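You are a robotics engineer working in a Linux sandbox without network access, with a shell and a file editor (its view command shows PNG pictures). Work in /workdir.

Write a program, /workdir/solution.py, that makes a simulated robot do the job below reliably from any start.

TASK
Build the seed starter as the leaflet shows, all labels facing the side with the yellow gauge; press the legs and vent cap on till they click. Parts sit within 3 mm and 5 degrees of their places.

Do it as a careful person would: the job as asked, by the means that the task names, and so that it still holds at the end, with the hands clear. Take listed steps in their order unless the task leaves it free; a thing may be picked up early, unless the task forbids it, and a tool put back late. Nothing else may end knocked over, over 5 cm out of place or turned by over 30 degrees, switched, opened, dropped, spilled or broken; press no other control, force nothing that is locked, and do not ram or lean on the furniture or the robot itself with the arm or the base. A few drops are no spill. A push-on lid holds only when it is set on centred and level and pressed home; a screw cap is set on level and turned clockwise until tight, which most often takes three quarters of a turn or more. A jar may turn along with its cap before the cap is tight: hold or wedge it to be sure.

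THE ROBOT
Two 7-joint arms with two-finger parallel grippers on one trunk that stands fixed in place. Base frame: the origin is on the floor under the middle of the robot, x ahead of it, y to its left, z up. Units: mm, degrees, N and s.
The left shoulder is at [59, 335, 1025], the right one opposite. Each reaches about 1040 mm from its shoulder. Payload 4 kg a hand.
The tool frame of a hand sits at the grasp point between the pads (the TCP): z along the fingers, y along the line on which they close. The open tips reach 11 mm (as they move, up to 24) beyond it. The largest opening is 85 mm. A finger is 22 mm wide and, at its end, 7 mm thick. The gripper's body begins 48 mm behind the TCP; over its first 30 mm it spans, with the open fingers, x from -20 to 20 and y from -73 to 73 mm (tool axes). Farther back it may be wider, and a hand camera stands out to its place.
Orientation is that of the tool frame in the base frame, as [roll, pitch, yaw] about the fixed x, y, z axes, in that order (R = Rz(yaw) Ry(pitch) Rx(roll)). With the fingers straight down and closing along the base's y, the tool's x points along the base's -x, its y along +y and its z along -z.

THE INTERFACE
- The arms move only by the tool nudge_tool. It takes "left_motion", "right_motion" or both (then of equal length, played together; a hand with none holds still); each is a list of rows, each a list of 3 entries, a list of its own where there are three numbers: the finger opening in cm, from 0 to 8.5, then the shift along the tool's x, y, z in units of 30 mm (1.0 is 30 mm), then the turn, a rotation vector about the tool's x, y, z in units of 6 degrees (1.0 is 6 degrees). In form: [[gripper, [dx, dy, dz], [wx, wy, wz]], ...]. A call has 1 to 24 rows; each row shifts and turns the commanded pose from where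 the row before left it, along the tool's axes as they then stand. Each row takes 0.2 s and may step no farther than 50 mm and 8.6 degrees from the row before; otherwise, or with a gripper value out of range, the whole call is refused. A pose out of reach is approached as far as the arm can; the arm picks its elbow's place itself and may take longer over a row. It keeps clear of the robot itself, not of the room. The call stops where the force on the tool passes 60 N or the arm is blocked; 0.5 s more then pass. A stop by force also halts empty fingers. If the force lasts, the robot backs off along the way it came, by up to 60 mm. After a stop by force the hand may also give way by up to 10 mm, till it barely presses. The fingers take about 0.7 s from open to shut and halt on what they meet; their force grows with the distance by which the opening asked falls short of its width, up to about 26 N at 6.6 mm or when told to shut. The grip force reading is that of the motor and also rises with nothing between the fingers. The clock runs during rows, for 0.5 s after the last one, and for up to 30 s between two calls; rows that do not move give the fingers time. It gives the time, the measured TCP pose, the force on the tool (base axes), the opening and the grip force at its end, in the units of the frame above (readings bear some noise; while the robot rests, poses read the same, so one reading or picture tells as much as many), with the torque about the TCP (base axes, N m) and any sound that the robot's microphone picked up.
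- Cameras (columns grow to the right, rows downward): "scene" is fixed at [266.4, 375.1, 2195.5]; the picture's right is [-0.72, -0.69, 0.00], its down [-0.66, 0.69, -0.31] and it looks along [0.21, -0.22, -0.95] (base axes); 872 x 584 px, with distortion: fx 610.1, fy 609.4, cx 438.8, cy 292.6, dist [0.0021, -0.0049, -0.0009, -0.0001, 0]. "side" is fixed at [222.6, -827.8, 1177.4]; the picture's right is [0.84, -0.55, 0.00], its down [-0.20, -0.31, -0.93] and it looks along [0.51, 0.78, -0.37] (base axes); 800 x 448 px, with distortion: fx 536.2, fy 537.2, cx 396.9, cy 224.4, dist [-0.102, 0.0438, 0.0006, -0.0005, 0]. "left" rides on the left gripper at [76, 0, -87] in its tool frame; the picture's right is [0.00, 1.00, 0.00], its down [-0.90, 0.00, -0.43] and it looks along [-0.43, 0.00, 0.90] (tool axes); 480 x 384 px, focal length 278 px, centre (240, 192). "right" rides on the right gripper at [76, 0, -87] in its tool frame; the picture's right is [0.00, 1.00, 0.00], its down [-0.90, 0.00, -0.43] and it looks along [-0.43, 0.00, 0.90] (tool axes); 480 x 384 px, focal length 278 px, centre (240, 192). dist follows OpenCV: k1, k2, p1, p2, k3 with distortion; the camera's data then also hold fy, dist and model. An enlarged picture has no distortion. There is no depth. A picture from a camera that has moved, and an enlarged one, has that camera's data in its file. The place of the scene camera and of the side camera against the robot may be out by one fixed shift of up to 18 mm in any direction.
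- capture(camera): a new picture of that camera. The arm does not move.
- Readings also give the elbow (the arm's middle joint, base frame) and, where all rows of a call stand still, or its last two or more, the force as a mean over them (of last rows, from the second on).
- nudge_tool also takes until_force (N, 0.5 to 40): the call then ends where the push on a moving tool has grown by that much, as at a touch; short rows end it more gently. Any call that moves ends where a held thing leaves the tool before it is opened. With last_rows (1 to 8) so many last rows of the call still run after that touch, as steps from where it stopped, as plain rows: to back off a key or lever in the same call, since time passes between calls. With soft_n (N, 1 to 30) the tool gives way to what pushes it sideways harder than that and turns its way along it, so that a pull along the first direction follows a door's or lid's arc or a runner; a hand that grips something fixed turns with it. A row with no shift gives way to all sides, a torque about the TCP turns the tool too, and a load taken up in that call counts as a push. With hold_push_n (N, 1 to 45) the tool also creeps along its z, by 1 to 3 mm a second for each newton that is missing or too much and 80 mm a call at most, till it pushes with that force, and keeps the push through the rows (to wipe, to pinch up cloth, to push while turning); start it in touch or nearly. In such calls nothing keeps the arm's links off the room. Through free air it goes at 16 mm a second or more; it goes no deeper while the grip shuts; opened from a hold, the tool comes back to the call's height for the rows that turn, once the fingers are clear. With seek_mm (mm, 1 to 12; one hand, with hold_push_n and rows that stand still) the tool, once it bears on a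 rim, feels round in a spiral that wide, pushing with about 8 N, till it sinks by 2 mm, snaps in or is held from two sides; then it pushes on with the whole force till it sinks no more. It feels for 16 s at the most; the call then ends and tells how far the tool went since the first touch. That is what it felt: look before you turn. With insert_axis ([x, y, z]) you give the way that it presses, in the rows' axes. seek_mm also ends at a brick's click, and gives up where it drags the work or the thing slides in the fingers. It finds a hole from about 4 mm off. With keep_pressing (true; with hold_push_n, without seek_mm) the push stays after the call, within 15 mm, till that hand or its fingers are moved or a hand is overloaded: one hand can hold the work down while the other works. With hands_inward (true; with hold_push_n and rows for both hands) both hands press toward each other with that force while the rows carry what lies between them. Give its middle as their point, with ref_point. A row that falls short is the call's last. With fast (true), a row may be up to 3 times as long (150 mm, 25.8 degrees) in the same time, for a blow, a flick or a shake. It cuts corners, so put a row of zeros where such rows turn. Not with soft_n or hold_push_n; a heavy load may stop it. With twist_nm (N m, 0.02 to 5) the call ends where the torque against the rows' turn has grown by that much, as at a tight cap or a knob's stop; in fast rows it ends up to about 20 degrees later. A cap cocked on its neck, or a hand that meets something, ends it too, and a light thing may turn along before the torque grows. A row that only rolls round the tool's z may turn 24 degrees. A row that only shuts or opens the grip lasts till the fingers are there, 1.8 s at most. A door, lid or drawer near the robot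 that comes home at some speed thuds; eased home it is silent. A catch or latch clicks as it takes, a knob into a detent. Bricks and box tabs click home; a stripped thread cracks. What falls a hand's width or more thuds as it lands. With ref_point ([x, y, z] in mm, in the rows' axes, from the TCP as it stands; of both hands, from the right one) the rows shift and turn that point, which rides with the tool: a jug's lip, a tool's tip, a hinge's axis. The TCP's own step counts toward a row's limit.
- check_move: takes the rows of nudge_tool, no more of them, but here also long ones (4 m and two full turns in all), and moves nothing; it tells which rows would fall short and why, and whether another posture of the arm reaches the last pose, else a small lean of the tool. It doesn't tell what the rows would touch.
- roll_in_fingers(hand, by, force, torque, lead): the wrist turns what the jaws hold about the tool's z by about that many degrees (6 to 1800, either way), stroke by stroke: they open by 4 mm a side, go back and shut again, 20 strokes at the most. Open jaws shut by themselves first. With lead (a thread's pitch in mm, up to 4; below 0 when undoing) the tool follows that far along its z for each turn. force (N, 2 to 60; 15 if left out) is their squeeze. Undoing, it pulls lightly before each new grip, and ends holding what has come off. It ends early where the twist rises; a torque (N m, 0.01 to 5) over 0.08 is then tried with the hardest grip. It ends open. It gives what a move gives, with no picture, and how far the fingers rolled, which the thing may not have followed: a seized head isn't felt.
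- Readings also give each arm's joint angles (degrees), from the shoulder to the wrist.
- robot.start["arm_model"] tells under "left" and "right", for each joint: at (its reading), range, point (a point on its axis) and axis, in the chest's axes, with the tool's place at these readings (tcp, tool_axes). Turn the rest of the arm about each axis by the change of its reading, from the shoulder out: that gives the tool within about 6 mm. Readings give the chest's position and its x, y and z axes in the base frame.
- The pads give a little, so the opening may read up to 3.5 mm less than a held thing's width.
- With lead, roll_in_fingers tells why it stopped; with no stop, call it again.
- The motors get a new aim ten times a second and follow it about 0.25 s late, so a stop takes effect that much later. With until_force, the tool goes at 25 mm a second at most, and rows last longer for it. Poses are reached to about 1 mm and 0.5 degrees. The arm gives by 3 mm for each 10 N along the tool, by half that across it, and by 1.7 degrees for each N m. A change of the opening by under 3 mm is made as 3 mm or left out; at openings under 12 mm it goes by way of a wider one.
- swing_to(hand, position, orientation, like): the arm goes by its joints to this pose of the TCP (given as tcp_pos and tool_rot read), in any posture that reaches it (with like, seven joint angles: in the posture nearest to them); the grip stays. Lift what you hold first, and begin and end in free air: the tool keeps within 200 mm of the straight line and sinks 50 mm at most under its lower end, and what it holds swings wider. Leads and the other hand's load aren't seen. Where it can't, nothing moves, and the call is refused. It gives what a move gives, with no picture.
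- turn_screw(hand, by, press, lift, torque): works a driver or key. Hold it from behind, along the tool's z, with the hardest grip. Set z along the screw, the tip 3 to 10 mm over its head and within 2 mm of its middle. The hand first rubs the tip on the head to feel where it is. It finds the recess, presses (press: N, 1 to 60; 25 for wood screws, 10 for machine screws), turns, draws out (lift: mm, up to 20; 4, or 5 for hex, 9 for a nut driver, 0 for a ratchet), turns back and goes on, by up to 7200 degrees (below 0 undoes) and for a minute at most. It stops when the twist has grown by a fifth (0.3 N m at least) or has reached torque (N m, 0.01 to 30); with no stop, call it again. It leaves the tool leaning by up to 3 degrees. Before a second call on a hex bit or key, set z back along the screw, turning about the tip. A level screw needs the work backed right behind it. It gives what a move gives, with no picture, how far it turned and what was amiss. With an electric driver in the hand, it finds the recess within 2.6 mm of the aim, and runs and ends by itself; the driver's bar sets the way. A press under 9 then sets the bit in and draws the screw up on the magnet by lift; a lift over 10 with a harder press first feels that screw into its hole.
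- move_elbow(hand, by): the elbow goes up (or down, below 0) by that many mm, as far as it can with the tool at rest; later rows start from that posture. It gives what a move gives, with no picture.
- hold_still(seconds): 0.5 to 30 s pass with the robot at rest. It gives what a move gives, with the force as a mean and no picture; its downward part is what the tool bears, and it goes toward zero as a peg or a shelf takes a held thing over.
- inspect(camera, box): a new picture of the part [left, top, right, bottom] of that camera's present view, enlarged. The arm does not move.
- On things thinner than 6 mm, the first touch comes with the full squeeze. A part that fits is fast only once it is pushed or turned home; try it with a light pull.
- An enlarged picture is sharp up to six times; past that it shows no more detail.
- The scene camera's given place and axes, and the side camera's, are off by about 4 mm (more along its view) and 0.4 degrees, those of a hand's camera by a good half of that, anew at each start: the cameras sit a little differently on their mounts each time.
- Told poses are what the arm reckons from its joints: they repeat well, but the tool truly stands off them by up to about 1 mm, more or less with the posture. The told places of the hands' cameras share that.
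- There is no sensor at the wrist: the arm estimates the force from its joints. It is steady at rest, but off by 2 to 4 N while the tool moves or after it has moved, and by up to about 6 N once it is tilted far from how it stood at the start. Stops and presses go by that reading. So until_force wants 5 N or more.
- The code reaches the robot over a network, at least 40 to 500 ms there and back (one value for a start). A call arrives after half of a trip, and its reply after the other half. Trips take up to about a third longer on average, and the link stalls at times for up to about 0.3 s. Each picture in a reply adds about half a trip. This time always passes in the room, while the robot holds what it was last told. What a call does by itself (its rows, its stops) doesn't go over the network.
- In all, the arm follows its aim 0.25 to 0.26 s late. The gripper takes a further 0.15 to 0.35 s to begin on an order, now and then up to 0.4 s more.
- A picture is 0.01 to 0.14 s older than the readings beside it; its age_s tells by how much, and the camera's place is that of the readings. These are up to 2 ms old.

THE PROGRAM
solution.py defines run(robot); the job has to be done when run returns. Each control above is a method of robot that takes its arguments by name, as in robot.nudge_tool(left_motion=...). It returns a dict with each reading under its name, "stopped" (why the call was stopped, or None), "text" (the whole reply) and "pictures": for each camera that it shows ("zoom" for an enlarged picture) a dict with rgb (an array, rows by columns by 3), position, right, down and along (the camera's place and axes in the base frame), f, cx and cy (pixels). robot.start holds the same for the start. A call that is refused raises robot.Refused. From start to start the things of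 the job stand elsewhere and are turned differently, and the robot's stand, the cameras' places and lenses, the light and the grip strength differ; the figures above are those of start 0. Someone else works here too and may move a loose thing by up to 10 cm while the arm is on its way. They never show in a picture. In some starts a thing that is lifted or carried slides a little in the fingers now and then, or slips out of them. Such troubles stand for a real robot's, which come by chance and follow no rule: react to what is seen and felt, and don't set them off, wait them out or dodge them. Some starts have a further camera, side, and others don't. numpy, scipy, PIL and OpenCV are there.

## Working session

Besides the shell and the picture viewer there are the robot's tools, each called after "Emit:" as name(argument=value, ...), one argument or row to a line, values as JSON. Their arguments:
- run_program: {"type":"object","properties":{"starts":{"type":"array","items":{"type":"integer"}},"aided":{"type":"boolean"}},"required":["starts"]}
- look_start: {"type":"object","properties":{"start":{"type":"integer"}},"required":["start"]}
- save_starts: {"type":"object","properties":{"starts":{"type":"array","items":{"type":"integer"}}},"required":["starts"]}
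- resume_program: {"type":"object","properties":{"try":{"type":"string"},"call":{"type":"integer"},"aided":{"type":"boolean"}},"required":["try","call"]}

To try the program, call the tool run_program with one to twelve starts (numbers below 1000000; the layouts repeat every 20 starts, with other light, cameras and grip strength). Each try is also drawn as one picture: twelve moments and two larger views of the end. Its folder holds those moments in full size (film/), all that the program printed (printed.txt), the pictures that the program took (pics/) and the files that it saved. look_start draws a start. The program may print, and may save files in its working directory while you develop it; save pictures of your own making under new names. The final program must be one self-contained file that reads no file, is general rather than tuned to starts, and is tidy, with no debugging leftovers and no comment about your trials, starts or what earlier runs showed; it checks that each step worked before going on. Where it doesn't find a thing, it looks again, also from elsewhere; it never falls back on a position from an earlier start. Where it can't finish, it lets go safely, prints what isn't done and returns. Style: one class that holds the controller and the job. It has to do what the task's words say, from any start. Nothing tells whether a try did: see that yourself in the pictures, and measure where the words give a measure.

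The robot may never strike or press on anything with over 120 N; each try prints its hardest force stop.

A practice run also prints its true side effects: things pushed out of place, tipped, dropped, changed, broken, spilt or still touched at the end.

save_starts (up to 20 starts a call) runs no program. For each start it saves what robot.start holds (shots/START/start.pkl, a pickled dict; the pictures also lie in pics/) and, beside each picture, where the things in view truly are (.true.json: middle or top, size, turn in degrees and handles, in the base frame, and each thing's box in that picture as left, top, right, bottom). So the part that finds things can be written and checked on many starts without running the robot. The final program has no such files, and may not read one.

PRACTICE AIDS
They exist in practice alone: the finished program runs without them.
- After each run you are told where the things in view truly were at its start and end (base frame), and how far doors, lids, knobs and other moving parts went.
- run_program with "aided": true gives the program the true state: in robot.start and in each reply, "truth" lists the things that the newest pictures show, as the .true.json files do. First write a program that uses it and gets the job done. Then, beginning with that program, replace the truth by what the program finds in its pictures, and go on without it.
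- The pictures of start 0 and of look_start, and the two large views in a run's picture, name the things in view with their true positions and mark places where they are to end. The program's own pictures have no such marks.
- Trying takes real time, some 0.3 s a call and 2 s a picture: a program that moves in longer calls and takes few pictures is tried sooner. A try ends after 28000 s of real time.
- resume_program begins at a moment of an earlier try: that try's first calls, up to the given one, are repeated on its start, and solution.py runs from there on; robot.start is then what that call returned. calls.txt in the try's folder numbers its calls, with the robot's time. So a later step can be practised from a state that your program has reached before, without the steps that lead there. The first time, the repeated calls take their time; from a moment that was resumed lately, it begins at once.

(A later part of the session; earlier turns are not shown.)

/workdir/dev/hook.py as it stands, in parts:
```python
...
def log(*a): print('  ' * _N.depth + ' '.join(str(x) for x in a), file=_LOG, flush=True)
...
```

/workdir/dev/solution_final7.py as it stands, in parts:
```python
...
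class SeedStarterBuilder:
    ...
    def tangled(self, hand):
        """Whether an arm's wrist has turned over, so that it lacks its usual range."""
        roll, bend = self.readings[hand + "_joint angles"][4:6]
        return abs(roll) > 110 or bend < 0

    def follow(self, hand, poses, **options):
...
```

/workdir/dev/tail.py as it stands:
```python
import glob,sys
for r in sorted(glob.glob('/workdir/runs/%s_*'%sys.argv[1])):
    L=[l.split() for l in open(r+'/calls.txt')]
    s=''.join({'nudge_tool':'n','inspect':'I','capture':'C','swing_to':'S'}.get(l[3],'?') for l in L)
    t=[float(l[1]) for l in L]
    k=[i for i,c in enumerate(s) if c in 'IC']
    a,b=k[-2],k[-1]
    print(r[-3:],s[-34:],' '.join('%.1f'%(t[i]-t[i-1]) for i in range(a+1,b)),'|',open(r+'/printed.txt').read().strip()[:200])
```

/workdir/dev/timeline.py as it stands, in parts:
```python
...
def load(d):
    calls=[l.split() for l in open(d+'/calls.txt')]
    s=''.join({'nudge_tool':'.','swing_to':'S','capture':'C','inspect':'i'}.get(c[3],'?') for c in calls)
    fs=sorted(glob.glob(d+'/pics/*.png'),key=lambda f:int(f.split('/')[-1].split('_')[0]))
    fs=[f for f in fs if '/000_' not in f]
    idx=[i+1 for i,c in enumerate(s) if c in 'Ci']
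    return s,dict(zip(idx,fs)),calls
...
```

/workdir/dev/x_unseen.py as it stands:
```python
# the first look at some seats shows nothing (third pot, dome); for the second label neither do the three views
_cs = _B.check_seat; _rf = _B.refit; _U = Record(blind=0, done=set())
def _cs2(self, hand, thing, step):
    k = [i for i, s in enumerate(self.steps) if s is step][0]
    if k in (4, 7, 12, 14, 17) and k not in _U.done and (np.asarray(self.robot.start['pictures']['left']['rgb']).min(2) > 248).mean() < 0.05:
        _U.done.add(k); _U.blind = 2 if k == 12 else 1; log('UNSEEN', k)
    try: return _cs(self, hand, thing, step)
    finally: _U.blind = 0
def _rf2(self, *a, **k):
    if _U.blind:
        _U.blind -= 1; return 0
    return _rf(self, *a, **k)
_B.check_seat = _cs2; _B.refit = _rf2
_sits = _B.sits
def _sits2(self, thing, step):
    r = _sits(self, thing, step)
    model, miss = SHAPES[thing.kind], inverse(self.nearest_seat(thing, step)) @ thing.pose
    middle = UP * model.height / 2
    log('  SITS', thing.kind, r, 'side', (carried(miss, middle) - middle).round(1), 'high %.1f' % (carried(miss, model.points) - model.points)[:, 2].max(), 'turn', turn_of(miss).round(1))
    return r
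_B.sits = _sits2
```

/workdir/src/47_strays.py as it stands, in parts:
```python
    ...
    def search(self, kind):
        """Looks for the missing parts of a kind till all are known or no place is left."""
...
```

```bash
cd /workdir && sed -n 56,247p src/30_class.py; python dev/tail.py 057
```

```text
        return abs(roll) > 110 or bend < 0

    def follow(self, hand, poses, **options):
        """Sends a hand through poses, one a row; False if it was stopped."""
        for first in range(0, len(poses), 24):
            rows = []
            for pose in poses[first:first + 24]:
                step = inverse(self.aim[hand]) @ pose
                rows.append([self.grip[hand] / 10, (step[:3, 3] / 30).tolist(),
                             (turn_of(step) / 6).tolist()])
                self.aim[hand] = pose
            self.parked[hand] = False
            if not self.command("nudge_tool", **{hand + "_motion": rows}, **options):
                self.aim[hand] = self.tool(hand)
                return False
        return True

    def set_grip(self, hand, opening):
        self.grip[hand] = min(opening, 85.0)
        self.follow(hand, [self.aim[hand]])

    def open_wide(self, hand):
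        if self.opening(hand) < 80:
            self.set_grip(hand, 85)

    def wrist(self, hand, tool):
        """From the shoulder to the wrist."""
        return tool[..., :3, 3] - HAND_LENGTH * tool[..., :3, 2] - self.shoulder[hand]

    def heading(self, hand, tool):
        """The camera's side, counted on from the arm's own direction as the wrist turns it."""
        arm = azimuth(self.wrist(hand, tool))
        return arm + wrapped(azimuth(tool[..., :3, 1]) + 90 - arm)

    def within_reach(self, hand, tool):
        """The pose, drawn level towards the shoulder as far as the arm needs."""
        wrist = self.wrist(hand, tool)
        level = np.hypot(*wrist[:2])
        most = np.sqrt(max(LONGEST_SPAN ** 2 - wrist[2] ** 2, 1))
        return shifted(tool, np.r_[wrist[:2], 0] * min(most / level - 1, 0))

    def way(self, hand, start, end, pace=42.0):
        """Poses from start to end, easing in and out and turning the way the wrist allows."""
        headings = [self.heading(hand, pose) for pose in (start, end)]
        first, last = (upright((0, 0, 0), -heading) @ pose
                       for heading, pose in zip(headings, (start, end)))
        swing = turn_of(inverse(first) @ last)
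        turn = abs(headings[1] - headings[0]) + np.linalg.norm(swing)
        length = np.linalg.norm(end[:3, 3] - start[:3, 3])
        if length < 0.01 and turn < 0.01:
            return []
        count = int(np.ceil(1.5 * max((length + 1.5 * turn) / pace, turn / 8)))
        poses = []
        for share in np.arange(1, count + 1) / count:
            share = share * share * (3 - 2 * share)
            pose = (upright((0, 0, 0), headings[0] + share * (headings[1] - headings[0]))
                    @ first @ pose_at(turn=share * swing))
            pose[:3, 3] = start[:3, 3] + share * (end[:3, 3] - start[:3, 3])
            poses.append(self.within_reach(hand, pose))
        return poses

    def glide(self, hand, *stations, lead=(), pace=42.0):
        """Moves through free air by straight stretches and makes up for what the arm lags."""
        poses, last = list(lead), [self.aim[hand], *lead][-1]
        for station in stations:
            station = self.within_reach(hand, station)
            poses += self.way(hand, last, station, pace)
            last = station
        if not self.follow(hand, poses):
            return False
        for _ in range(2):
            miss = inverse(self.tool(hand)) @ last
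            if np.linalg.norm(miss[:3, 3]) < 1.5 and np.linalg.norm(turn_of(miss)) < 0.8:
                return True
            self.aim[hand] = self.tool(hand)
            if not self.follow(hand, self.way(hand, self.aim[hand], last, pace)):
                return False
        return np.linalg.norm(self.tool(hand)[:3, 3] - last[:3, 3]) < 4

    def bulk(self, hand):
        """Points on a hand and its load, in the tool's frame."""
        load = self.load[hand]
        if not load:
            return np.vstack(hand_points(round(self.grip[hand])))
        return np.vstack([*hand_points(round(load.width)),
                          carried(load.hold, SHAPES[load.thing.kind].skin)])

    def lowest(self, hand, tool):
        return carried(tool, self.bulk(hand))[:, 2].min()

    def relief(self):
        """Heights over the bench in cells, with the leaflet and all things somewhat widened."""
        heights = np.full((GRID, GRID), self.table + 12, np.float32)
        boxes = [corners for thing in self.standing()
                 for corners in carried(thing.pose, SHAPES[thing.kind].corners)]
        for corners in sorted(boxes, key=lambda corners: corners[:, 2].max()):
            cv2.fillConvexPoly(heights, cv2.convexHull(cells(corners)),
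                               max(float(corners[:, 2].max()), self.table + 12))
        (left, near), (_, far) = cells(self.tray.pose[:3, 3] + [(150, -240, 0), (0, 240, 0)])
        slope = self.table + np.minimum(1.2 * CELL * np.arange(GRID - left), 230)
        heights[near:far, left:] = np.maximum(heights[near:far, left:], slope)
        return cv2.dilate(heights, cv2.getStructuringElement(cv2.MORPH_ELLIPSE, (9, 9)))

    def headroom(self, hand, tools):
        """For each pose, the least height of the tool at which hand and load pass over all."""
        relief, bulk = self.relief(), self.bulk(hand)
        points = [carried(tool, bulk) for tool in tools]
        return np.array([tool[2, 3] + 15 + (relief[tuple(cells(each).T[::-1])] - each[:, 2]).max()
                         for tool, each in zip(tools, points)])

    def summit(self):
        """The top of the highest thing on the table, the dome's at the least."""
        return max([self.table + CHIMNEY_TOP] + [
            carried(thing.pose, SHAPES[thing.kind].points)[:, 2].max()
            for thing in self.standing()])

    def above_all(self, hand, tool):
        """The pose, raised till the hand and its load clear the highest thing on the table."""
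        return raised(tool, max(self.summit() + 22 - self.lowest(hand, tool), 0))

    def aloft(self, hand, tool):
        """The pose at travelling height; a load goes no higher than it has to."""
        if not self.load[hand]:
            return self.above_all(hand, tool)
        return raised(tool, max(self.headroom(hand, [tool])[0] - tool[2, 3], 0))

    def carry(self, hand, goal):
        """Takes the load to a goal by the lowest of a few bows, away from the table's edge."""
        start = self.aim[hand]
        line = [start] + self.way(hand, start, goal, 30)
        run = (goal - start)[:3, 3] * (1, 1, 0)
        share = np.linspace(0, 1, len(line))
        share = share * share * (3 - 2 * share)
        apart = abs(np.subtract.outer(*[np.arange(len(line))] * 2))
        bows = []
        for bend in (0, -0.5, 0.5, -1, 1):
            poses = [shifted(pose, bend * each * (1 - each) * np.cross(run, (0, 0, 1)))
                     for pose, each in zip(line, share)]
            needs = self.headroom(hand, poses)
            needs[[0, -1]] = np.maximum(needs[[0, -1]], (start[2, 3], goal[2, 3]))
            levels = (needs - 16 * np.maximum(apart - 1, 0)).max(1)
            poses = [self.within_reach(hand, raised(pose, level - pose[2, 3]))
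                     for pose, level in zip(poses, levels)]
            brink = np.maximum(self.tray.pose[0, 3] - 110 - np.array(poses)[:, 0, 3], 0)
            strain = np.minimum(self.strain(hand, np.array(poses)), 30)
            bows.append((np.mean(levels + brink / 2 + strain) + 4 * abs(bend), len(bows), poses))
        poses = min(bows)[2]
        return self.glide(hand, goal, lead=self.way(hand, start, poses[0], 30) + poses[1:], pace=30)

    def travel(self, hand, goal):
        """Goes up, over and down, passing in front of the leaflet behind the tray."""
        if self.tangled(hand):
            self.park(hand)
        ends = [self.above_all(hand, self.aim[hand]), self.above_all(hand, goal)]
        level = max(ends[0][2, 3], ends[1][2, 3])
        detour = []
        if self.tray and abs(ends[0][1, 3] - ends[1][1, 3]) > 120:
            back = self.tray.pose[0, 3] + 80
            detour = [shifted(end, (back - end[0, 3], 0, 0)) for end in ends if end[0, 3] > back]
        if np.linalg.norm(turn_of(inverse(ends[0]) @ ends[1])) > 20 and not self.parked[hand]:
            ends, detour = ([raised(each, level - each[2, 3]) for each in poses]
                            for poses in (ends, detour))
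        return self.glide(hand, ends[0], *detour, ends[1], goal)

    def feel_down(self, hand, goal, step=1.5, up=UP):
        """Goes down to a goal in short steps till something is touched; returns the way left."""
        self.aim[hand] = self.tool(hand)
        height = (self.aim[hand] - goal)[:3, 3] @ up
        heights = np.linspace(height, 0, max(int(np.ceil(height / step)), 1) + 1)
        self.follow(hand, [shifted(goal, each * up) for each in heights[1:]], until_force=6.0)
        return (self.tool(hand) - goal)[:3, 3] @ up

    def park(self, hand):
        """Takes an arm aside, out of the other's way and the scene camera's view."""
        if self.parked[hand]:
            return
        side = HANDS[hand]
        self.glide(hand, raised(self.aloft(hand, self.aim[hand]), 50))
        goal = tool_pose(self.shoulder[hand] + (90, side * 330, 25), side * 60)
        angles = Rotation.from_matrix(goal[:3, :3]).as_euler("xyz", degrees=True)
        try:
            self.command("swing_to", hand=hand, position=goal[:3, 3].tolist(),
                         orientation=angles.tolist(), like=[-75, 10, 0, 100, 0, 70, 0])
            self.aim[hand] = self.tool(hand)
        except self.robot.Refused:
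            self.glide(hand, goal)
        self.parked[hand] = True

    def give_way(self, hand):
        """Parks the other arm."""
        self.park(other_hand(hand))

136 nInInnInInnInnnnnnnIInnnnnnnnnnInS 1.4 5.4 1.2 1.1 1.0 0.8 2.0 1.0 0.8 1.4 | 
137 nnnnInnnnnnInnnnnnnIInnnnnnInnnnnS 1.8 1.0 1.0 1.0 0.9 5.3 | Failed in bringing the cap down. Not in place: cap.
139 nInInnInInnnInnnnnnnIInnnnnnnnnInS 1.4 5.4 1.0 1.0 0.8 1.8 1.0 0.9 1.6 | 
141 nnInnInSnnnInnnnnnnnICnnnnnnnnnInS 1.4 5.6 1.0 1.0 0.9 0.8 1.5 1.0 1.4 | 
142 SnnInnInInnnInnnnnnnIInnnnnnnnnInS 1.7 5.6 1.3 1.1 0.9 1.7 1.0 1.0 2.0 | 
144 nnnInInInInnInnnnnnnICnnnnnnnnnInS 1.6 5.7 1.1 1.0 1.1 1.0 1.5 1.1 1.5 | 
```

```bash
cd /workdir && sed -n 665,712p runs/057_start137/log.txt | cut -c1-220; sed -n 680,700p runs/057_start137/calls.txt | cut -c1-300; ls runs/057_start137 | grep -v "^f[0-9]" | head -40; sed -n 1,75p src/50_plan.py
```

```text
> install dome[514.8 19.7 790.6 | yaw -0.0 tilt 0.0] @660 t=1510
  > review dome[698.0 427.3 739.0 | yaw 96.8 tilt 0.2] plan(left cost 0.0 lean 0 w 30 play 16 drop 0 seat) [516.6 21.1 790.6 | yaw -0.2 tilt 0.0] @660 t=1510
    f194 dome 0.81 [697.7 428.4 740.7 | yaw 97.2 tilt 0.2] d [-0.3  1.1  1.7] [-0.1 -0.   0.4]
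  < review plan(left cost 0.0 lean 0 w 30 play 16 drop 0 seat)
  > pick dome[697.7 428.4 740.7 | yaw 97.2 tilt 0.2] plan(left cost 0.0 lean 0 w 30 play 16 drop 0 seat) @667 t=1527
    > feel_down left [698.0 428.3 852.7 | yaw -7.8 tilt 179.8] 4 [-0. -0.  1.] @669 t=1530
    < feel_down -0.36
      miss before [-0.14  0.68] after [-0.14  0.68] rot [0.29 0.09 0.02] F [1.5 0.  0.8] w 46.4
      held w 28.8 F [-0.5  0.5 -0.3]
  > lower_load left dome[514.8 19.7 790.6 | yaw -0.0 tilt 0.0] [0.0 0.0 0.0 | yaw 0.0 tilt 0.0] 0 @672 t=1536
    > check_load left @674 t=1544
      f195 dome 0.83 [514.4 21.3 866.9 | yaw -0.2 tilt 0.5] d [-0.6 -0.2 -0.6] [-0.7 -0.3 -0.1]
      f196 dome 0.83 [514.4 21.3 866.8 | yaw -0.2 tilt 0.5] d [-0.6 -0.2 -0.6] [-0.7 -0.4 -0.1]
    f197 pins 0.85 [516.1 20.3 784.1 | yaw -0.1 tilt 0.0] d [-0.5 -0.8  0. ] [-0.  -0.   0.1]
    > feel_down left [511.1 19.8 916.0 | yaw -105.1 tilt 174.0] 2.50 @677 t=1548
    < feel_down -0.88
      miss before [-0.78 -1.04] after [-0.88  2.26] rot [0.03 0.02 0.3 ] F [ 0.3  0.8 -0.2] w 28.8
    > feel_down left [515.9 19.6 898.5 | yaw -105.0 tilt 179.2] 2.50 @681 t=1564
    < feel_down 4.49
      miss before [-1.31  1.29] after [ 0.39 -0.11] rot [ 0.04  0.2  -0.05] F [-1.2  0.3  5.2] w 28.8
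  UNSEEN 17
  > check_seat left dome[516.0 20.3 790.1 | yaw -0.2 tilt 0.2] dome[514.8 19.7 790.6 | yaw -0.0 tilt 0.0] @685 t=1569
    > look_round dome [516.06  20.32 845.08] 186.77 3 @688 t=1573
    < look_round (rec,rec,rec)
    f198 dome 0.74 [515.7 19.7 790.7 | yaw 0.2 tilt 0.3] d [-0.2 -0.8  0.1] [0.1 0.2 0.4]
    f199 dome 0.69 [513.1 20.1 790.5 | yaw -0.0 tilt 1.7] d [-1.4 -0.6 -0.1] [0.4 1.7 0.1]
      SITS dome True side [-0.2 -0.8  0.1] high 0.7 turn [0.1 0.2 0.4]
    > tick_off dome[515.7 19.7 790.7 | yaw 0.2 tilt 0.3] dome[514.8 19.7 790.6 | yaw -0.0 tilt 0.0] @695 t=1589
> install cap[514.8 19.7 888.6 | yaw -0.0 tilt 0.0] @695 t=1589
  > review cap[674.2 208.3 740.3 | yaw 0.3 tilt 0.1] plan(left cost 0.0 lean 0 w 38 play 16 drop 0 seat) [516.1 19.4 888.6 | yaw 0.2 tilt 0.0] @695 t=1589
    f200 cap 0.71 [674.7 208.3 740.1 | yaw 0.4 tilt 0.1] d [ 0.5  0.1 -0.1] [0. 0. 0.]
  < review plan(left cost 0.0 lean 0 w 38 play 16 drop 0 seat)
  > pick cap[674.7 208.3 740.1 | yaw 0.4 tilt 0.1] plan(left cost 0.0 lean 0 w 38 play 16 drop 0 seat) @699 t=1598
    > feel_down left [674.7 208.3 765.2 | yaw -29.6 tilt 179.9] 4 [0. 0. 1.] @702 t=1604
    < feel_down 0.41
      miss before [-0.2   0.38] after [ 0.4  -0.02] rot [ 0.21  0.15 -0.36] F [-1.3 -0.3 -0.5] w 54.0
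      held w 37.6 F [ 0.6  0.9 -3. ]
  > lower_load left cap[514.8 19.7 888.6 | yaw -0.0 tilt 0.0] [0.0 0.0 0.0 | yaw 30.0 tilt 0.0] 0 @705 t=1609
    NOTE left hand out of reach, approached as far as the arm can: row 7 (row 7: joint 1 at its end (1 is at the shoulder); short by 16.0 mm and 1.0 degrees)
    NOTE left hand out of reach, approached as far as the arm can: row 8 (row 8: joint 1 at its end (1 is at the shoulder); short by 13.0 mm and 1.0 degrees)
    NOTE left hand out of reach, approached as far as the arm can: row 2 (row 2: joint 1 at its end (1 is at the shoulder); short by 23.0 mm and 2.0 degrees)
    GLIDE left to [481.7 19.3 939.6 | yaw 0.2 tilt 180.0] at [528.6 45.8 926.5 | yaw -4.8 tilt 179.4] F [ 2.5 -0.6 -1.6] j [175.5, -61.9, 96.5, 77.3, 61.6, 89.9, -66.4] time_s: 1615.4
    FAIL carrying the cap
  > recover @708 t=1615
    > unload left @709 t=1616
      > set_down left [534.9 259.6 740.1 | yaw 0.0 tilt 0.0] @710 t=1617
        > lower_load left cap[534.9 259.6 740.1 | yaw 0.0 tilt 0.0] [0.0 0.0 0.0 | yaw 0.0 tilt 0.0] @710 t=1617
          > check_load left @712 t=1623
680 1560.8 s nudge_tool
681 1563.8 s nudge_tool
682 1565.2 s nudge_tool
683 1567.0 s nudge_tool
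684 1568.4 s nudge_tool
685 1569.3 s nudge_tool
686 1571.1 s nudge_tool
687 1572.6 s nudge_tool
688 1572.8 s inspect
689 1578.7 s nudge_tool
690 1579.7 s nudge_tool
691 1579.9 s inspect
692 1583.5 s nudge_tool
693 1583.8 s inspect
694 1589.2 s nudge_tool
695 1589.5 s inspect
696 1595.7 s nudge_tool
697 1597.0 s nudge_tool
698 1598.0 s nudge_tool
699 1598.3 s inspect
700 1599.5 s nudge_tool
calls.txt
film
film.png
id159.jpg
id159.pkl
id230.jpg
id230.pkl
id416.jpg
id416.pkl
id456.jpg
id456.pkl
id476.jpg
id476.pkl
id573.jpg
id573.pkl
id808.jpg
id808.pkl
id867.jpg
id867.pkl
log.txt
pics
printed.txt
solution.py
state120.pkl
state192.pkl
state262.pkl
state296.pkl
state320.pkl
state339.pkl
state370.pkl
state395.pkl
state433.pkl
state44.pkl
state512.pkl
state534.pkl
state573.pkl
state594.pkl
state620.pkl
state641.pkl
state660.pkl
    # ------------------------------------------------------------------------ choosing grasps

    def strain(self, hand, tools):
        """How hard poses are for an arm with its elbow up; infinite where it cannot."""
        wrist = self.wrist(hand, tools)
        span = np.linalg.norm(wrist, axis=-1)
        droop = np.arccos(np.clip((span ** 2 + FOREARM ** 2 - UPPER_ARM ** 2)
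                                  / (2 * span * FOREARM), -1, 1))
        pitch = (np.arcsin(wrist[..., 2] / span) - droop)[..., None]
        outward = unit(wrist * (1, 1, 0))
        forearm, across = np.cos(pitch) * outward + np.sin(pitch) * UP, np.cross(UP, outward)
        hinge = unit(np.cross(forearm, tools[..., :3, 2]))
        roll, bend, twist = (angle_between(*pair) for pair in (
            (hinge, across), (forearm, tools[..., :3, 2]), (hinge, -tools[..., :3, 1])))
        excess = [(span - 680) / 30, (380 - span) / 50, (roll - 55) / 15, (bend - 95) / 10,
                  (28 - bend) / 10, (twist - 90) / 40]
        able = ((span < LONGEST_SPAN - 2) & (span > 290) & (roll < 90) & (bend < 112)
                & (twist < 155))
        return np.where(able, (np.maximum(excess, 0) ** 2).sum(0), np.inf)

    def effort(self, hand, tools, lift):
        """The strain of poses together with that of the way straight up from them."""
        above = tools.copy()
        above[..., 2, 3] += lift
        strain = np.maximum(self.strain(hand, tools), self.strain(hand, above))
        _, slant, rise = np.moveaxis(tools[..., 2, :3], -1, 0)
        return np.where((rise < -0.5) & (abs(slant) < 0.72), strain + (slant / 0.3) ** 2, np.inf)

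    @staticmethod
    def gap(points, things):
        """The distance of each point from the nearest of the things."""
        points = np.asarray(points, float)
        nearest = np.full(len(points), np.inf)
        for thing in things:
            local = carried(inverse(thing.pose), points)[:, None]
            boxes = SHAPES[thing.kind].boxes
            outside = np.maximum(np.maximum(boxes[:, :3] - local, local - boxes[:, 3:]), 0)
            nearest = np.minimum(nearest, np.sqrt((outside ** 2).sum(-1).min(-1)))
        return nearest

    def crowding(self, tool, opening, thing):
        """How close the hand comes to all else but a thing; infinite where it would touch."""
        fingers, body = (carried(tool, points) for points in hand_points(round(opening)))
        near = [other for other in self.standing()
                if other is not getattr(thing, "original", thing)
                and np.linalg.norm(other.pose[:2, 3] - tool[:2, 3]) < 330]
        top = max(carried(other.pose, SHAPES[other.kind].points)[:, 2].max()
                  for other in near + [self.tray]) + 25
        finger_gap = self.gap(fingers[fingers[:, 2] < top], near).min(initial=np.inf)
        body_gap = min(self.gap(body[body[:, 2] < top], near).min(initial=np.inf),
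                       body[:, 2].min() - self.table, self.leaflet_gap(tool, body))
        if finger_gap < 0.8 or body_gap < 6 or fingers[:, 2].min() < self.table - 1.5:
            return np.inf
        return (max(5 - finger_gap, 0) / 2) ** 2 + (max(20 - body_gap, 0) / 8) ** 2

    def leaflet_gap(self, tool, points):
        """The leaflet leans back from behind the tray and from behind all that lies there."""
        tray = self.tray.pose[:3, 3]
        foot = max(tray[0] + 135, tool[0, 3] + 45)
        points = points[abs(points[:, 1] - tray[1]) < 260]
        return (0.77 * (foot - points[:, 0]) + 0.64 * (points[:, 2] - self.table)).min(
            initial=np.inf)

    def grasps(self, thing):
        """Ways to hold a thing as it stands now, as tool poses in its own frame."""
        around = range(0, 360, 15)
        if thing.kind == "leg":
            return [grasp((0, 0, LEG_HOLD), heading, lean, 16) for lean in LEANS
                    for heading in around]
        if thing.kind == "deck":
            depth = np.clip(self.table + 2.5 - thing.pose[2, 3], -7, 0)
            return [grasp((x, 0, depth), heading, lean, width, cost) for lean in LEANS
                    for x, width, cost, headings in ((0, 24, 0, (90, 270)), (29, 72, 1, (0, 180)),
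                                                     (-29, 72, 1, (0, 180)))
                    for heading in headings]
```

```bash
cd /workdir && python - <<'EOF'
import pickle,numpy as np
st=pickle.load(open('shots/0/start.pkl','rb'))
for h in ('left','right'):
    m=st['arm_model'][h]; print(h); 
    for k,v in m.items(): print(' ',k,v)
EOF
grep -h -o " j \[[^]]*\]" runs/0[3-5]*/log.txt | awk -F'[][,]' '{print $2,$3,$4}' | sort -k2 -n | awk '$2<15' | tail -40
```

```text
left
  at [-7.34, 34.63, -46.81, 81.27, 25.37, 74.95, 139.12]
  range [[-175.0, 175.0], [-126.0, 126.0], [-175.0, 175.0], [2.0, 145.0], [-175.0, 175.0], [-117.0, 117.0], [-175.0, 175.0]]
  point [[60.0, 330.0, -128.4], [59.3, 335.3, 0.0], [177.1, 356.9, 173.1], [292.4, 367.4, 348.9], [441.2, 230.7, 297.4], [518.4, 163.5, 269.9], [518.3, 163.3, 102.5]]
  axis [[0.0, 0.0, -1.0], [-0.1277, 0.9918, 0.0], [0.5636, 0.0726, 0.8229], [0.5076, 0.7554, -0.4143], [0.7296, -0.6327, -0.2595], [0.655, 0.7556, -0.0005], [-0.0002, -0.0005, -1.0]]
  slides [False, False, False, False, False, False, False]
  tcp [518.3, 163.2, -39.6]
  tool_axes [[-1.0, 0.0007, 0.0002], [0.0007, 1.0, -0.0005], [-0.0002, -0.0005, -1.0]]
right
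  at [-44.16, 38.07, -86.02, 91.81, 38.0, 86.15, 135.96]
  range [[-175.0, 175.0], [-126.0, 126.0], [-175.0, 175.0], [2.0, 145.0], [-175.0, 175.0], [-117.0, 117.0], [-175.0, 175.0]]
  point [[60.0, -330.0, -128.4], [56.3, -333.9, 0.0], [144.9, -428.8, 165.6], [234.7, -515.4, 335.2], [381.4, -367.6, 325.0], [457.5, -294.2, 317.8], [457.2, -294.0, 150.4]]
  axis [[0.0, 0.0, 1.0], [0.6966, 0.7174, 0.0], [-0.4424, 0.4295, -0.7873], [-0.5151, 0.5969, 0.6151], [-0.7198, -0.6909, 0.0676], [-0.6924, 0.7215, 0.0011], [0.0012, -0.0004, 1.0]]
  slides [False, False, False, False, False, False, False]
  tcp [457.1, -294.0, 8.3]
  tool_axes [[-1.0, 0.0038, 0.0012], [0.0038, 1.0, 0.0004], [-0.0012, 0.0004, -1.0]]
175.3  -59.0  90.6
175.4  -57.7  89.6
175.5  -56.3  89.5
175.4  -55.5  90.7
175.3  -55.1  91.1
175.3  -54.4  93.1
175.3  -54.1  91.0
-124.3  -53.3  -136.7
175.4  -52.8  94.6
175.4  -52.7  90.7
175.2  -51.9  91.2
175.4  -50.8  90.3
175.4  -48.0  94.3
175.5  -48.0  88.5
-91.0  -47.2  -170.8
-91.0  -47.1  -170.7
-128.2  -46.5  -137.0
175.3  -45.3  90.5
175.2  -44.1  90.4
175.3  -43.9  95.7
175.5  -43.8  90.8
-101.9  -42.5  -111.5
175.3  -42.2  96.3
-92.8  -39.2  -89.3
-130.2  -30.3  -176.5
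-129.5  -29.4  -176.5
-129.7  -29.4  -176.3
-129.2  -29.1  -176.1
-129.1  -29.0  -176.4
-129.8  -29.0  -176.4
-129.0  -28.7  -176.4
-120.2  -27.1  -157.2
-130.5  -23.2  -176.5
-130.7  -22.6  -176.5
-131.0  -22.6  -176.4
-130.0  -22.4  -175.8
-130.5  -22.2  -176.5
-130.6  -22.2  -176.4
-130.1  -21.7  -176.4
-94.0  -19.9  -118.4
```

```bash
cd /workdir && python - <<'EOF'
import re,glob,collections
c=collections.OrderedDict(); tot=collections.Counter()
for f in sorted(glob.glob('runs/0*/log.txt')):
    for l in open(f):
        m=re.search(r'(GLIDE|TANGLED) (left|right).*?(?: j )?\[([-\d., ]+)\]( time_s|$)',l.strip())
        m=re.search(r'\[((?:-?[\d.]+, ){6}-?[\d.]+)\]',l)
        if m:
            j=[float(x) for x in m.group(1).split(',')]; tot[f[5:8]]+=1
            if j[1]<8: c.setdefault(f,[]).append(j)
for f,v in c.items(): print(f,len(v),v[0])
print(tot)
EOF
ls runs/057_start137/pics | sed -n 1,400p | tail -60 | head -30; cat runs/057_start137/pics/$(ls runs/057_start137/pics | grep json | tail -1)
```

```text
runs/005_start6/log.txt 3 [-48.1, 7.2, -8.3, 98.1, 0.8, 74.7, 39.9]
runs/006_start6/log.txt 3 [-48.1, 7.2, -8.3, 98.1, 0.8, 74.7, 39.9]
runs/007_start0/log.txt 4 [-74.6, 5.3, 0.3, 100.3, 0.0, 74.4, 15.0]
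runs/007_start1/log.txt 4 [-76.3, 5.2, -1.2, 100.3, -0.1, 74.3, 15.2]
runs/007_start2/log.txt 7 [-74.8, 5.4, 0.4, 100.1, -0.3, 74.6, 15.0]
runs/007_start3/log.txt 4 [-75.3, 5.4, -0.4, 100.2, 0.0, 74.4, 15.1]
runs/007_start4/log.txt 4 [-76.3, 5.4, -1.7, 100.0, 0.3, 74.6, 14.8]
runs/007_start5/log.txt 4 [-79.1, 5.4, -4.5, 100.2, 0.4, 74.3, 14.6]
runs/007_start6/log.txt 4 [-76.9, 5.3, -2.1, 100.2, 0.2, 74.4, 14.8]
runs/007_start7/log.txt 4 [-75.5, 5.4, -0.7, 100.2, 0.2, 74.5, 14.8]
runs/007_start8/log.txt 4 [-79.3, 5.6, -4.8, 100.0, 0.4, 74.6, 14.3]
runs/007_start9/log.txt 6 [-78.8, 5.6, -4.4, 100.0, 0.6, 74.6, 14.4]
runs/008_start10/log.txt 4 [-78.3, 5.5, -3.4, 100.1, 0.0, 74.4, 14.8]
runs/008_start11/log.txt 4 [-76.0, 5.4, -1.1, 100.2, 0.0, 74.4, 14.7]
runs/008_start12/log.txt 4 [-79.1, 5.7, -4.4, 99.9, 0.3, 74.7, 14.7]
runs/008_start13/log.txt 4 [-77.3, 5.4, -2.4, 100.1, 0.1, 74.5, 14.8]
runs/008_start14/log.txt 4 [-79.8, 5.4, -5.2, 100.1, 0.3, 74.3, 14.4]
runs/008_start15/log.txt 4 [-75.3, 5.4, -0.2, 100.1, -0.2, 74.5, 15.2]
runs/008_start16/log.txt 4 [-74.4, 5.4, 0.6, 100.2, 0.0, 74.4, 15.2]
runs/008_start17/log.txt 6 [-76.8, 5.3, -1.8, 100.3, 0.1, 74.3, 15.0]
runs/008_start18/log.txt 4 [-75.9, 5.5, -0.8, 100.1, -0.1, 74.5, 15.1]
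runs/008_start19/log.txt 4 [-74.4, 5.4, 0.6, 100.1, 0.0, 74.5, 15.0]
runs/020_start9/log.txt 2 [-90.4, -52.4, -169.8, 69.3, 38.8, 73.6, -117.6]
runs/039_start1/log.txt 2 [-109.6, -53.8, -156.0, 59.4, -147.2, -68.7, 81.8]
runs/039_start12/log.txt 3 [-175.4, -79.1, -107.2, 72.2, -88.4, 117.2, -21.1]
runs/039_start18/log.txt 9 [-91.5, -51.2, -153.8, 57.8, -148.7, -73.3, 84.2]
runs/039_start2/log.txt 1 [-124.3, -53.3, -136.7, 60.9, -34.0, 77.3, 73.3]
runs/040_start17/log.txt 2 [-91.0, -47.2, -170.8, 62.3, 41.1, 82.7, -108.7]
runs/046_start10/log.txt 11 [-88.8, -33.1, -133.4, 101.6, -143.2, -39.7, 85.2]
runs/046_start17/log.txt 5 [-175.3, -71.5, -104.2, 94.1, -71.6, 117.3, 0.7]
runs/046_start5/log.txt 1 [-144.5, -67.9, -138.9, 63.9, -73.6, 89.6, -44.2]
runs/046_start8/log.txt 1 [-128.2, -46.5, -137.0, 72.9, -31.7, 72.2, 80.8]
runs/053_start116/log.txt 1 [-117.7, -81.8, -80.2, 81.3, -121.5, 111.0, 99.4]
runs/054_start11/log.txt 6 [175.3, -42.2, 96.3, 83.6, 51.2, 80.1, -44.8]
runs/054_start18/log.txt 6 [175.5, -43.8, 90.8, 82.0, 47.2, 89.3, -29.3]
runs/056_start141/log.txt 7 [175.3, -55.1, 91.1, 62.4, 45.1, 96.7, 58.0]
runs/056_start142/log.txt 28 [-88.8, -62.2, -149.0, 55.7, 21.6, 79.2, -109.1]
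runs/057_start137/log.txt 12 [175.5, -61.9, 96.5, 77.3, 61.6, 89.9, -66.4]
Counter({'039': 153, '046': 96, '007': 80, '008': 80, '056': 54, '043': 52, '040': 46, '006': 40, '057': 34, '009': 24, '054': 23, '005': 19, '029': 16, '020': 11, '041': 6, '036': 5, '024': 3, '023': 2, '048': 2, '022': 1, '027': 1, '053': 1})
808_zoom.json
808_zoom.png
809_zoom.json
809_zoom.png
816_zoom.json
816_zoom.png
825_zoom.json
825_zoom.png
835_zoom.json
835_zoom.png
836_zoom.json
836_zoom.png
843_zoom.json
843_zoom.png
850_zoom.json
850_zoom.png
862_zoom.json
862_zoom.png
864_zoom.json
864_zoom.png
867_zoom.json
867_zoom.png
869_zoom.json
869_zoom.png
882_zoom.json
882_zoom.png
889_zoom.json
889_zoom.png
902_zoom.json
902_zoom.png
{"position": [610.0, 261.3, 1019.7], "right": [0.0066, -1.0, -0.0016], "down": [-0.9015, -0.0066, 0.4329], "along": [-0.4329, -0.0015, -0.9015], "f": 706.1, "cx": 240.0, "cy": 320.4, "age_s": 0.042}
```

```bash
cd /workdir && python - <<'EOF'
import re,glob,collections,numpy as np
rows=[]
for f in sorted(glob.glob('runs/0[2-5]*/log.txt')):
    L=open(f).read().split('\n'); seen_round=False
    for i,l in enumerate(L):
        if '> look_round' in l: seen_round=True
        if 'GLIDE' in l and any('left the tool' in x for x in L[max(i-2,0):i]):
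            m=re.search(r'\[((?:-?[\d.]+, ){6}-?[\d.]+)\]',l)
            if m: rows.append((f,seen_round,[float(x) for x in m.group(1).split(',')]))
for flag in (False,True):
    j=np.array([r[2] for r in rows if r[1]==flag]); print('after look_round' if flag else 'no look_round yet',len(j),'flipped',(j[:,1]<0).sum(),'min pos j2',j[j[:,1]>0,1].min())
print([(r[0],r[1],r[2][:3]) for r in rows if r[2][1]<0])
EOF
for r in 054_start11 054_start18 056_start141 053_start116 046_start8 046_start5; do echo == $r; n=$(grep -n -E "\[-?[0-9.]+, -[0-9.]+, -?[0-9.]+, [0-9.]+, " runs/$r/log.txt | head -1 | cut -d: -f1); head -$n runs/$r/log.txt | grep -E "> install|> look_round|GLIDE|TANGLED|> survey|> read_rack" | tail -5 | cut -c1-200; done
```

```text
no look_round yet 27 flipped 1 min pos j2 25.2
after look_round 45 flipped 2 min pos j2 28.1
[('runs/046_start5/log.txt', False, [-144.5, -67.9, -138.9]), ('runs/057_start137/log.txt', True, [159.7, -60.7, 91.4]), ('runs/057_start137/log.txt', True, [147.9, -68.0, 99.3])]
== 054_start11
> install blue label[579.2 10.2 773.6 | yaw 0.1 tilt 0.0] @534 t=1215
> install dome[615.1 70.3 792.1 | yaw 0.1 tilt 0.0] @552 t=1248
    > look_round [615.72  69.68 845.94] 186.77 3 @576 t=1304
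> install cap[615.1 70.3 890.1 | yaw 0.1 tilt 0.0] @582 t=1320
    GLIDE left to [461.1 -35.8 935.3 | yaw -30.0 tilt 170.0] at [468.1 -9.4 1047.9 | yaw -32.2 tilt 166.1] F [-1.1  0.4 -0.8] j [175.3, -42.2, 96.3, 83.6, 51.2, 80.1, -44.8] time_s: 1326.6
== 054_start18
> install blue label[528.3 9.4 772.1 | yaw -0.0 tilt 0.0] @557 t=1297
> install dome[564.3 69.4 790.6 | yaw -0.0 tilt 0.0] @576 t=1332
    > look_round [566.01  69.01 844.64] 186.77 3 @601 t=1392
> install cap[564.3 69.4 888.6 | yaw -0.0 tilt 0.0] @607 t=1404
    GLIDE left to [399.3 -33.9 932.1 | yaw -44.9 tilt 180.0] at [422.7 4.4 1058.1 | yaw -49.9 tilt 173.3] F [-1.2 -0.8 -1. ] j [175.5, -43.8, 90.8, 82.0, 47.2, 89.3, -29.3] time_s: 1411.6
== 056_start141
> install blue label[579.0 -90.2 772.2 | yaw -0.1 tilt 0.0] @472 t=916
> install dome[615.1 -30.3 790.7 | yaw -0.1 tilt 0.0] @491 t=946
    > look_round [616.59 -31.48 845.25] 186.77 3 @526 t=1024
> install cap[615.1 -30.3 888.7 | yaw -0.1 tilt 0.0] @537 t=1053
    GLIDE right to [452.7 84.9 932.2 | yaw 135.4 tilt 180.0] at [501.5 -9.9 1056.2 | yaw 122.0 tilt 165.2] F [-1.2  1.9 -0.7] j [175.3, -55.1, 91.1, 62.4, 45.1, 96.7, 58.0] time_s: 1059.8
== 053_start116
> install pot[750.7 70.2 743.6 | yaw -0.1 tilt 0.0] @270 t=570
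> install pot[750.6 10.2 743.6 | yaw -0.1 tilt 0.0] @289 t=604
  > look_round [595.1  312.29 759.63] 200 1 @317 t=670
    > look_round [535.94 237.12 739.63] 84.62 3 @319 t=674
    TANGLED right [-117.7, -81.8, -80.2, 81.3, -121.5, 111.0, 99.4]
== 046_start8
    GLIDE right to [530.9 32.6 901.6 | yaw 89.2 tilt 180.0] at [511.4 -148.8 862.7 | yaw 89.6 tilt 179.8] F [ 1.6 -0.6  0. ] j [-0.1, 40.7, -36.0, 92.7, 27.8, 56.0, 44.3] time_s: 1240.7
  > look_round [ 511.41 -147.95  760.72] 200 1 @520 t=1245
    > look_round [ 509.85 -175.38  766.6 ] 80.30 3 @523 t=1253
> install blue label[529.6 9.5 772.7 | yaw -0.2 tilt 0.0] @569 t=1376
    GLIDE right to [531.4 -25.0 902.5 | yaw 89.5 tilt 180.0] at [531.7 -25.8 902.1 | yaw 89.3 tilt 179.6] F [-0.4 -0.8 -3. ] j [-128.2, -46.5, -137.0, 72.9, -31.7, 72.2, 80.8] time_s: 1398.9
== 046_start5
> survey @36 t=92
> read_rack @43 t=92
> install leg[615.1 -132.1 744.3 | yaw 0.0 tilt 0.0] @46 t=105
    GLIDE left to [565.1 -30.1 896.6 | yaw 90.0 tilt 135.0] at [541.1 -53.7 792.0 | yaw 58.0 tilt 140.4] F [-1.5  1.  -0.1] j [-144.5, -67.9, -138.9, 63.9, -73.6, 89.6, -44.2] time_s: 141.2
```

```bash
cd /workdir && python - <<'EOF'
def sub(f,a,b,n=1):
    s=open(f).read(); assert s.count(a)==n,(f,a,s.count(a)); open(f,'w').write(s.replace(a,b))
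sub('src/30_class.py','''        """Whether an arm's wrist has turned over, so that it lacks its usual range."""
        roll, bend = self.readings[hand + "_joint angles"][4:6]
        return abs(roll) > 110 or bend < 0
''','''        """Whether an arm's shoulder or wrist has turned over, so that it lacks its usual range."""
        _, lean, _, _, roll, bend, _ = self.readings[hand + "_joint angles"]
        return lean < 0 or abs(roll) > 110 or bend < 0
''')
sub('dev/x_unseen.py','(4, 7, 12, 14, 17)','(4, 17)')
EOF
python dev/build.py && awk 'length>100' solution.py; cp solution.py dev/solution_final7.py
python dev/build.py dev/hook.py dev/x_unseen.py
```

```text
(no output)
```

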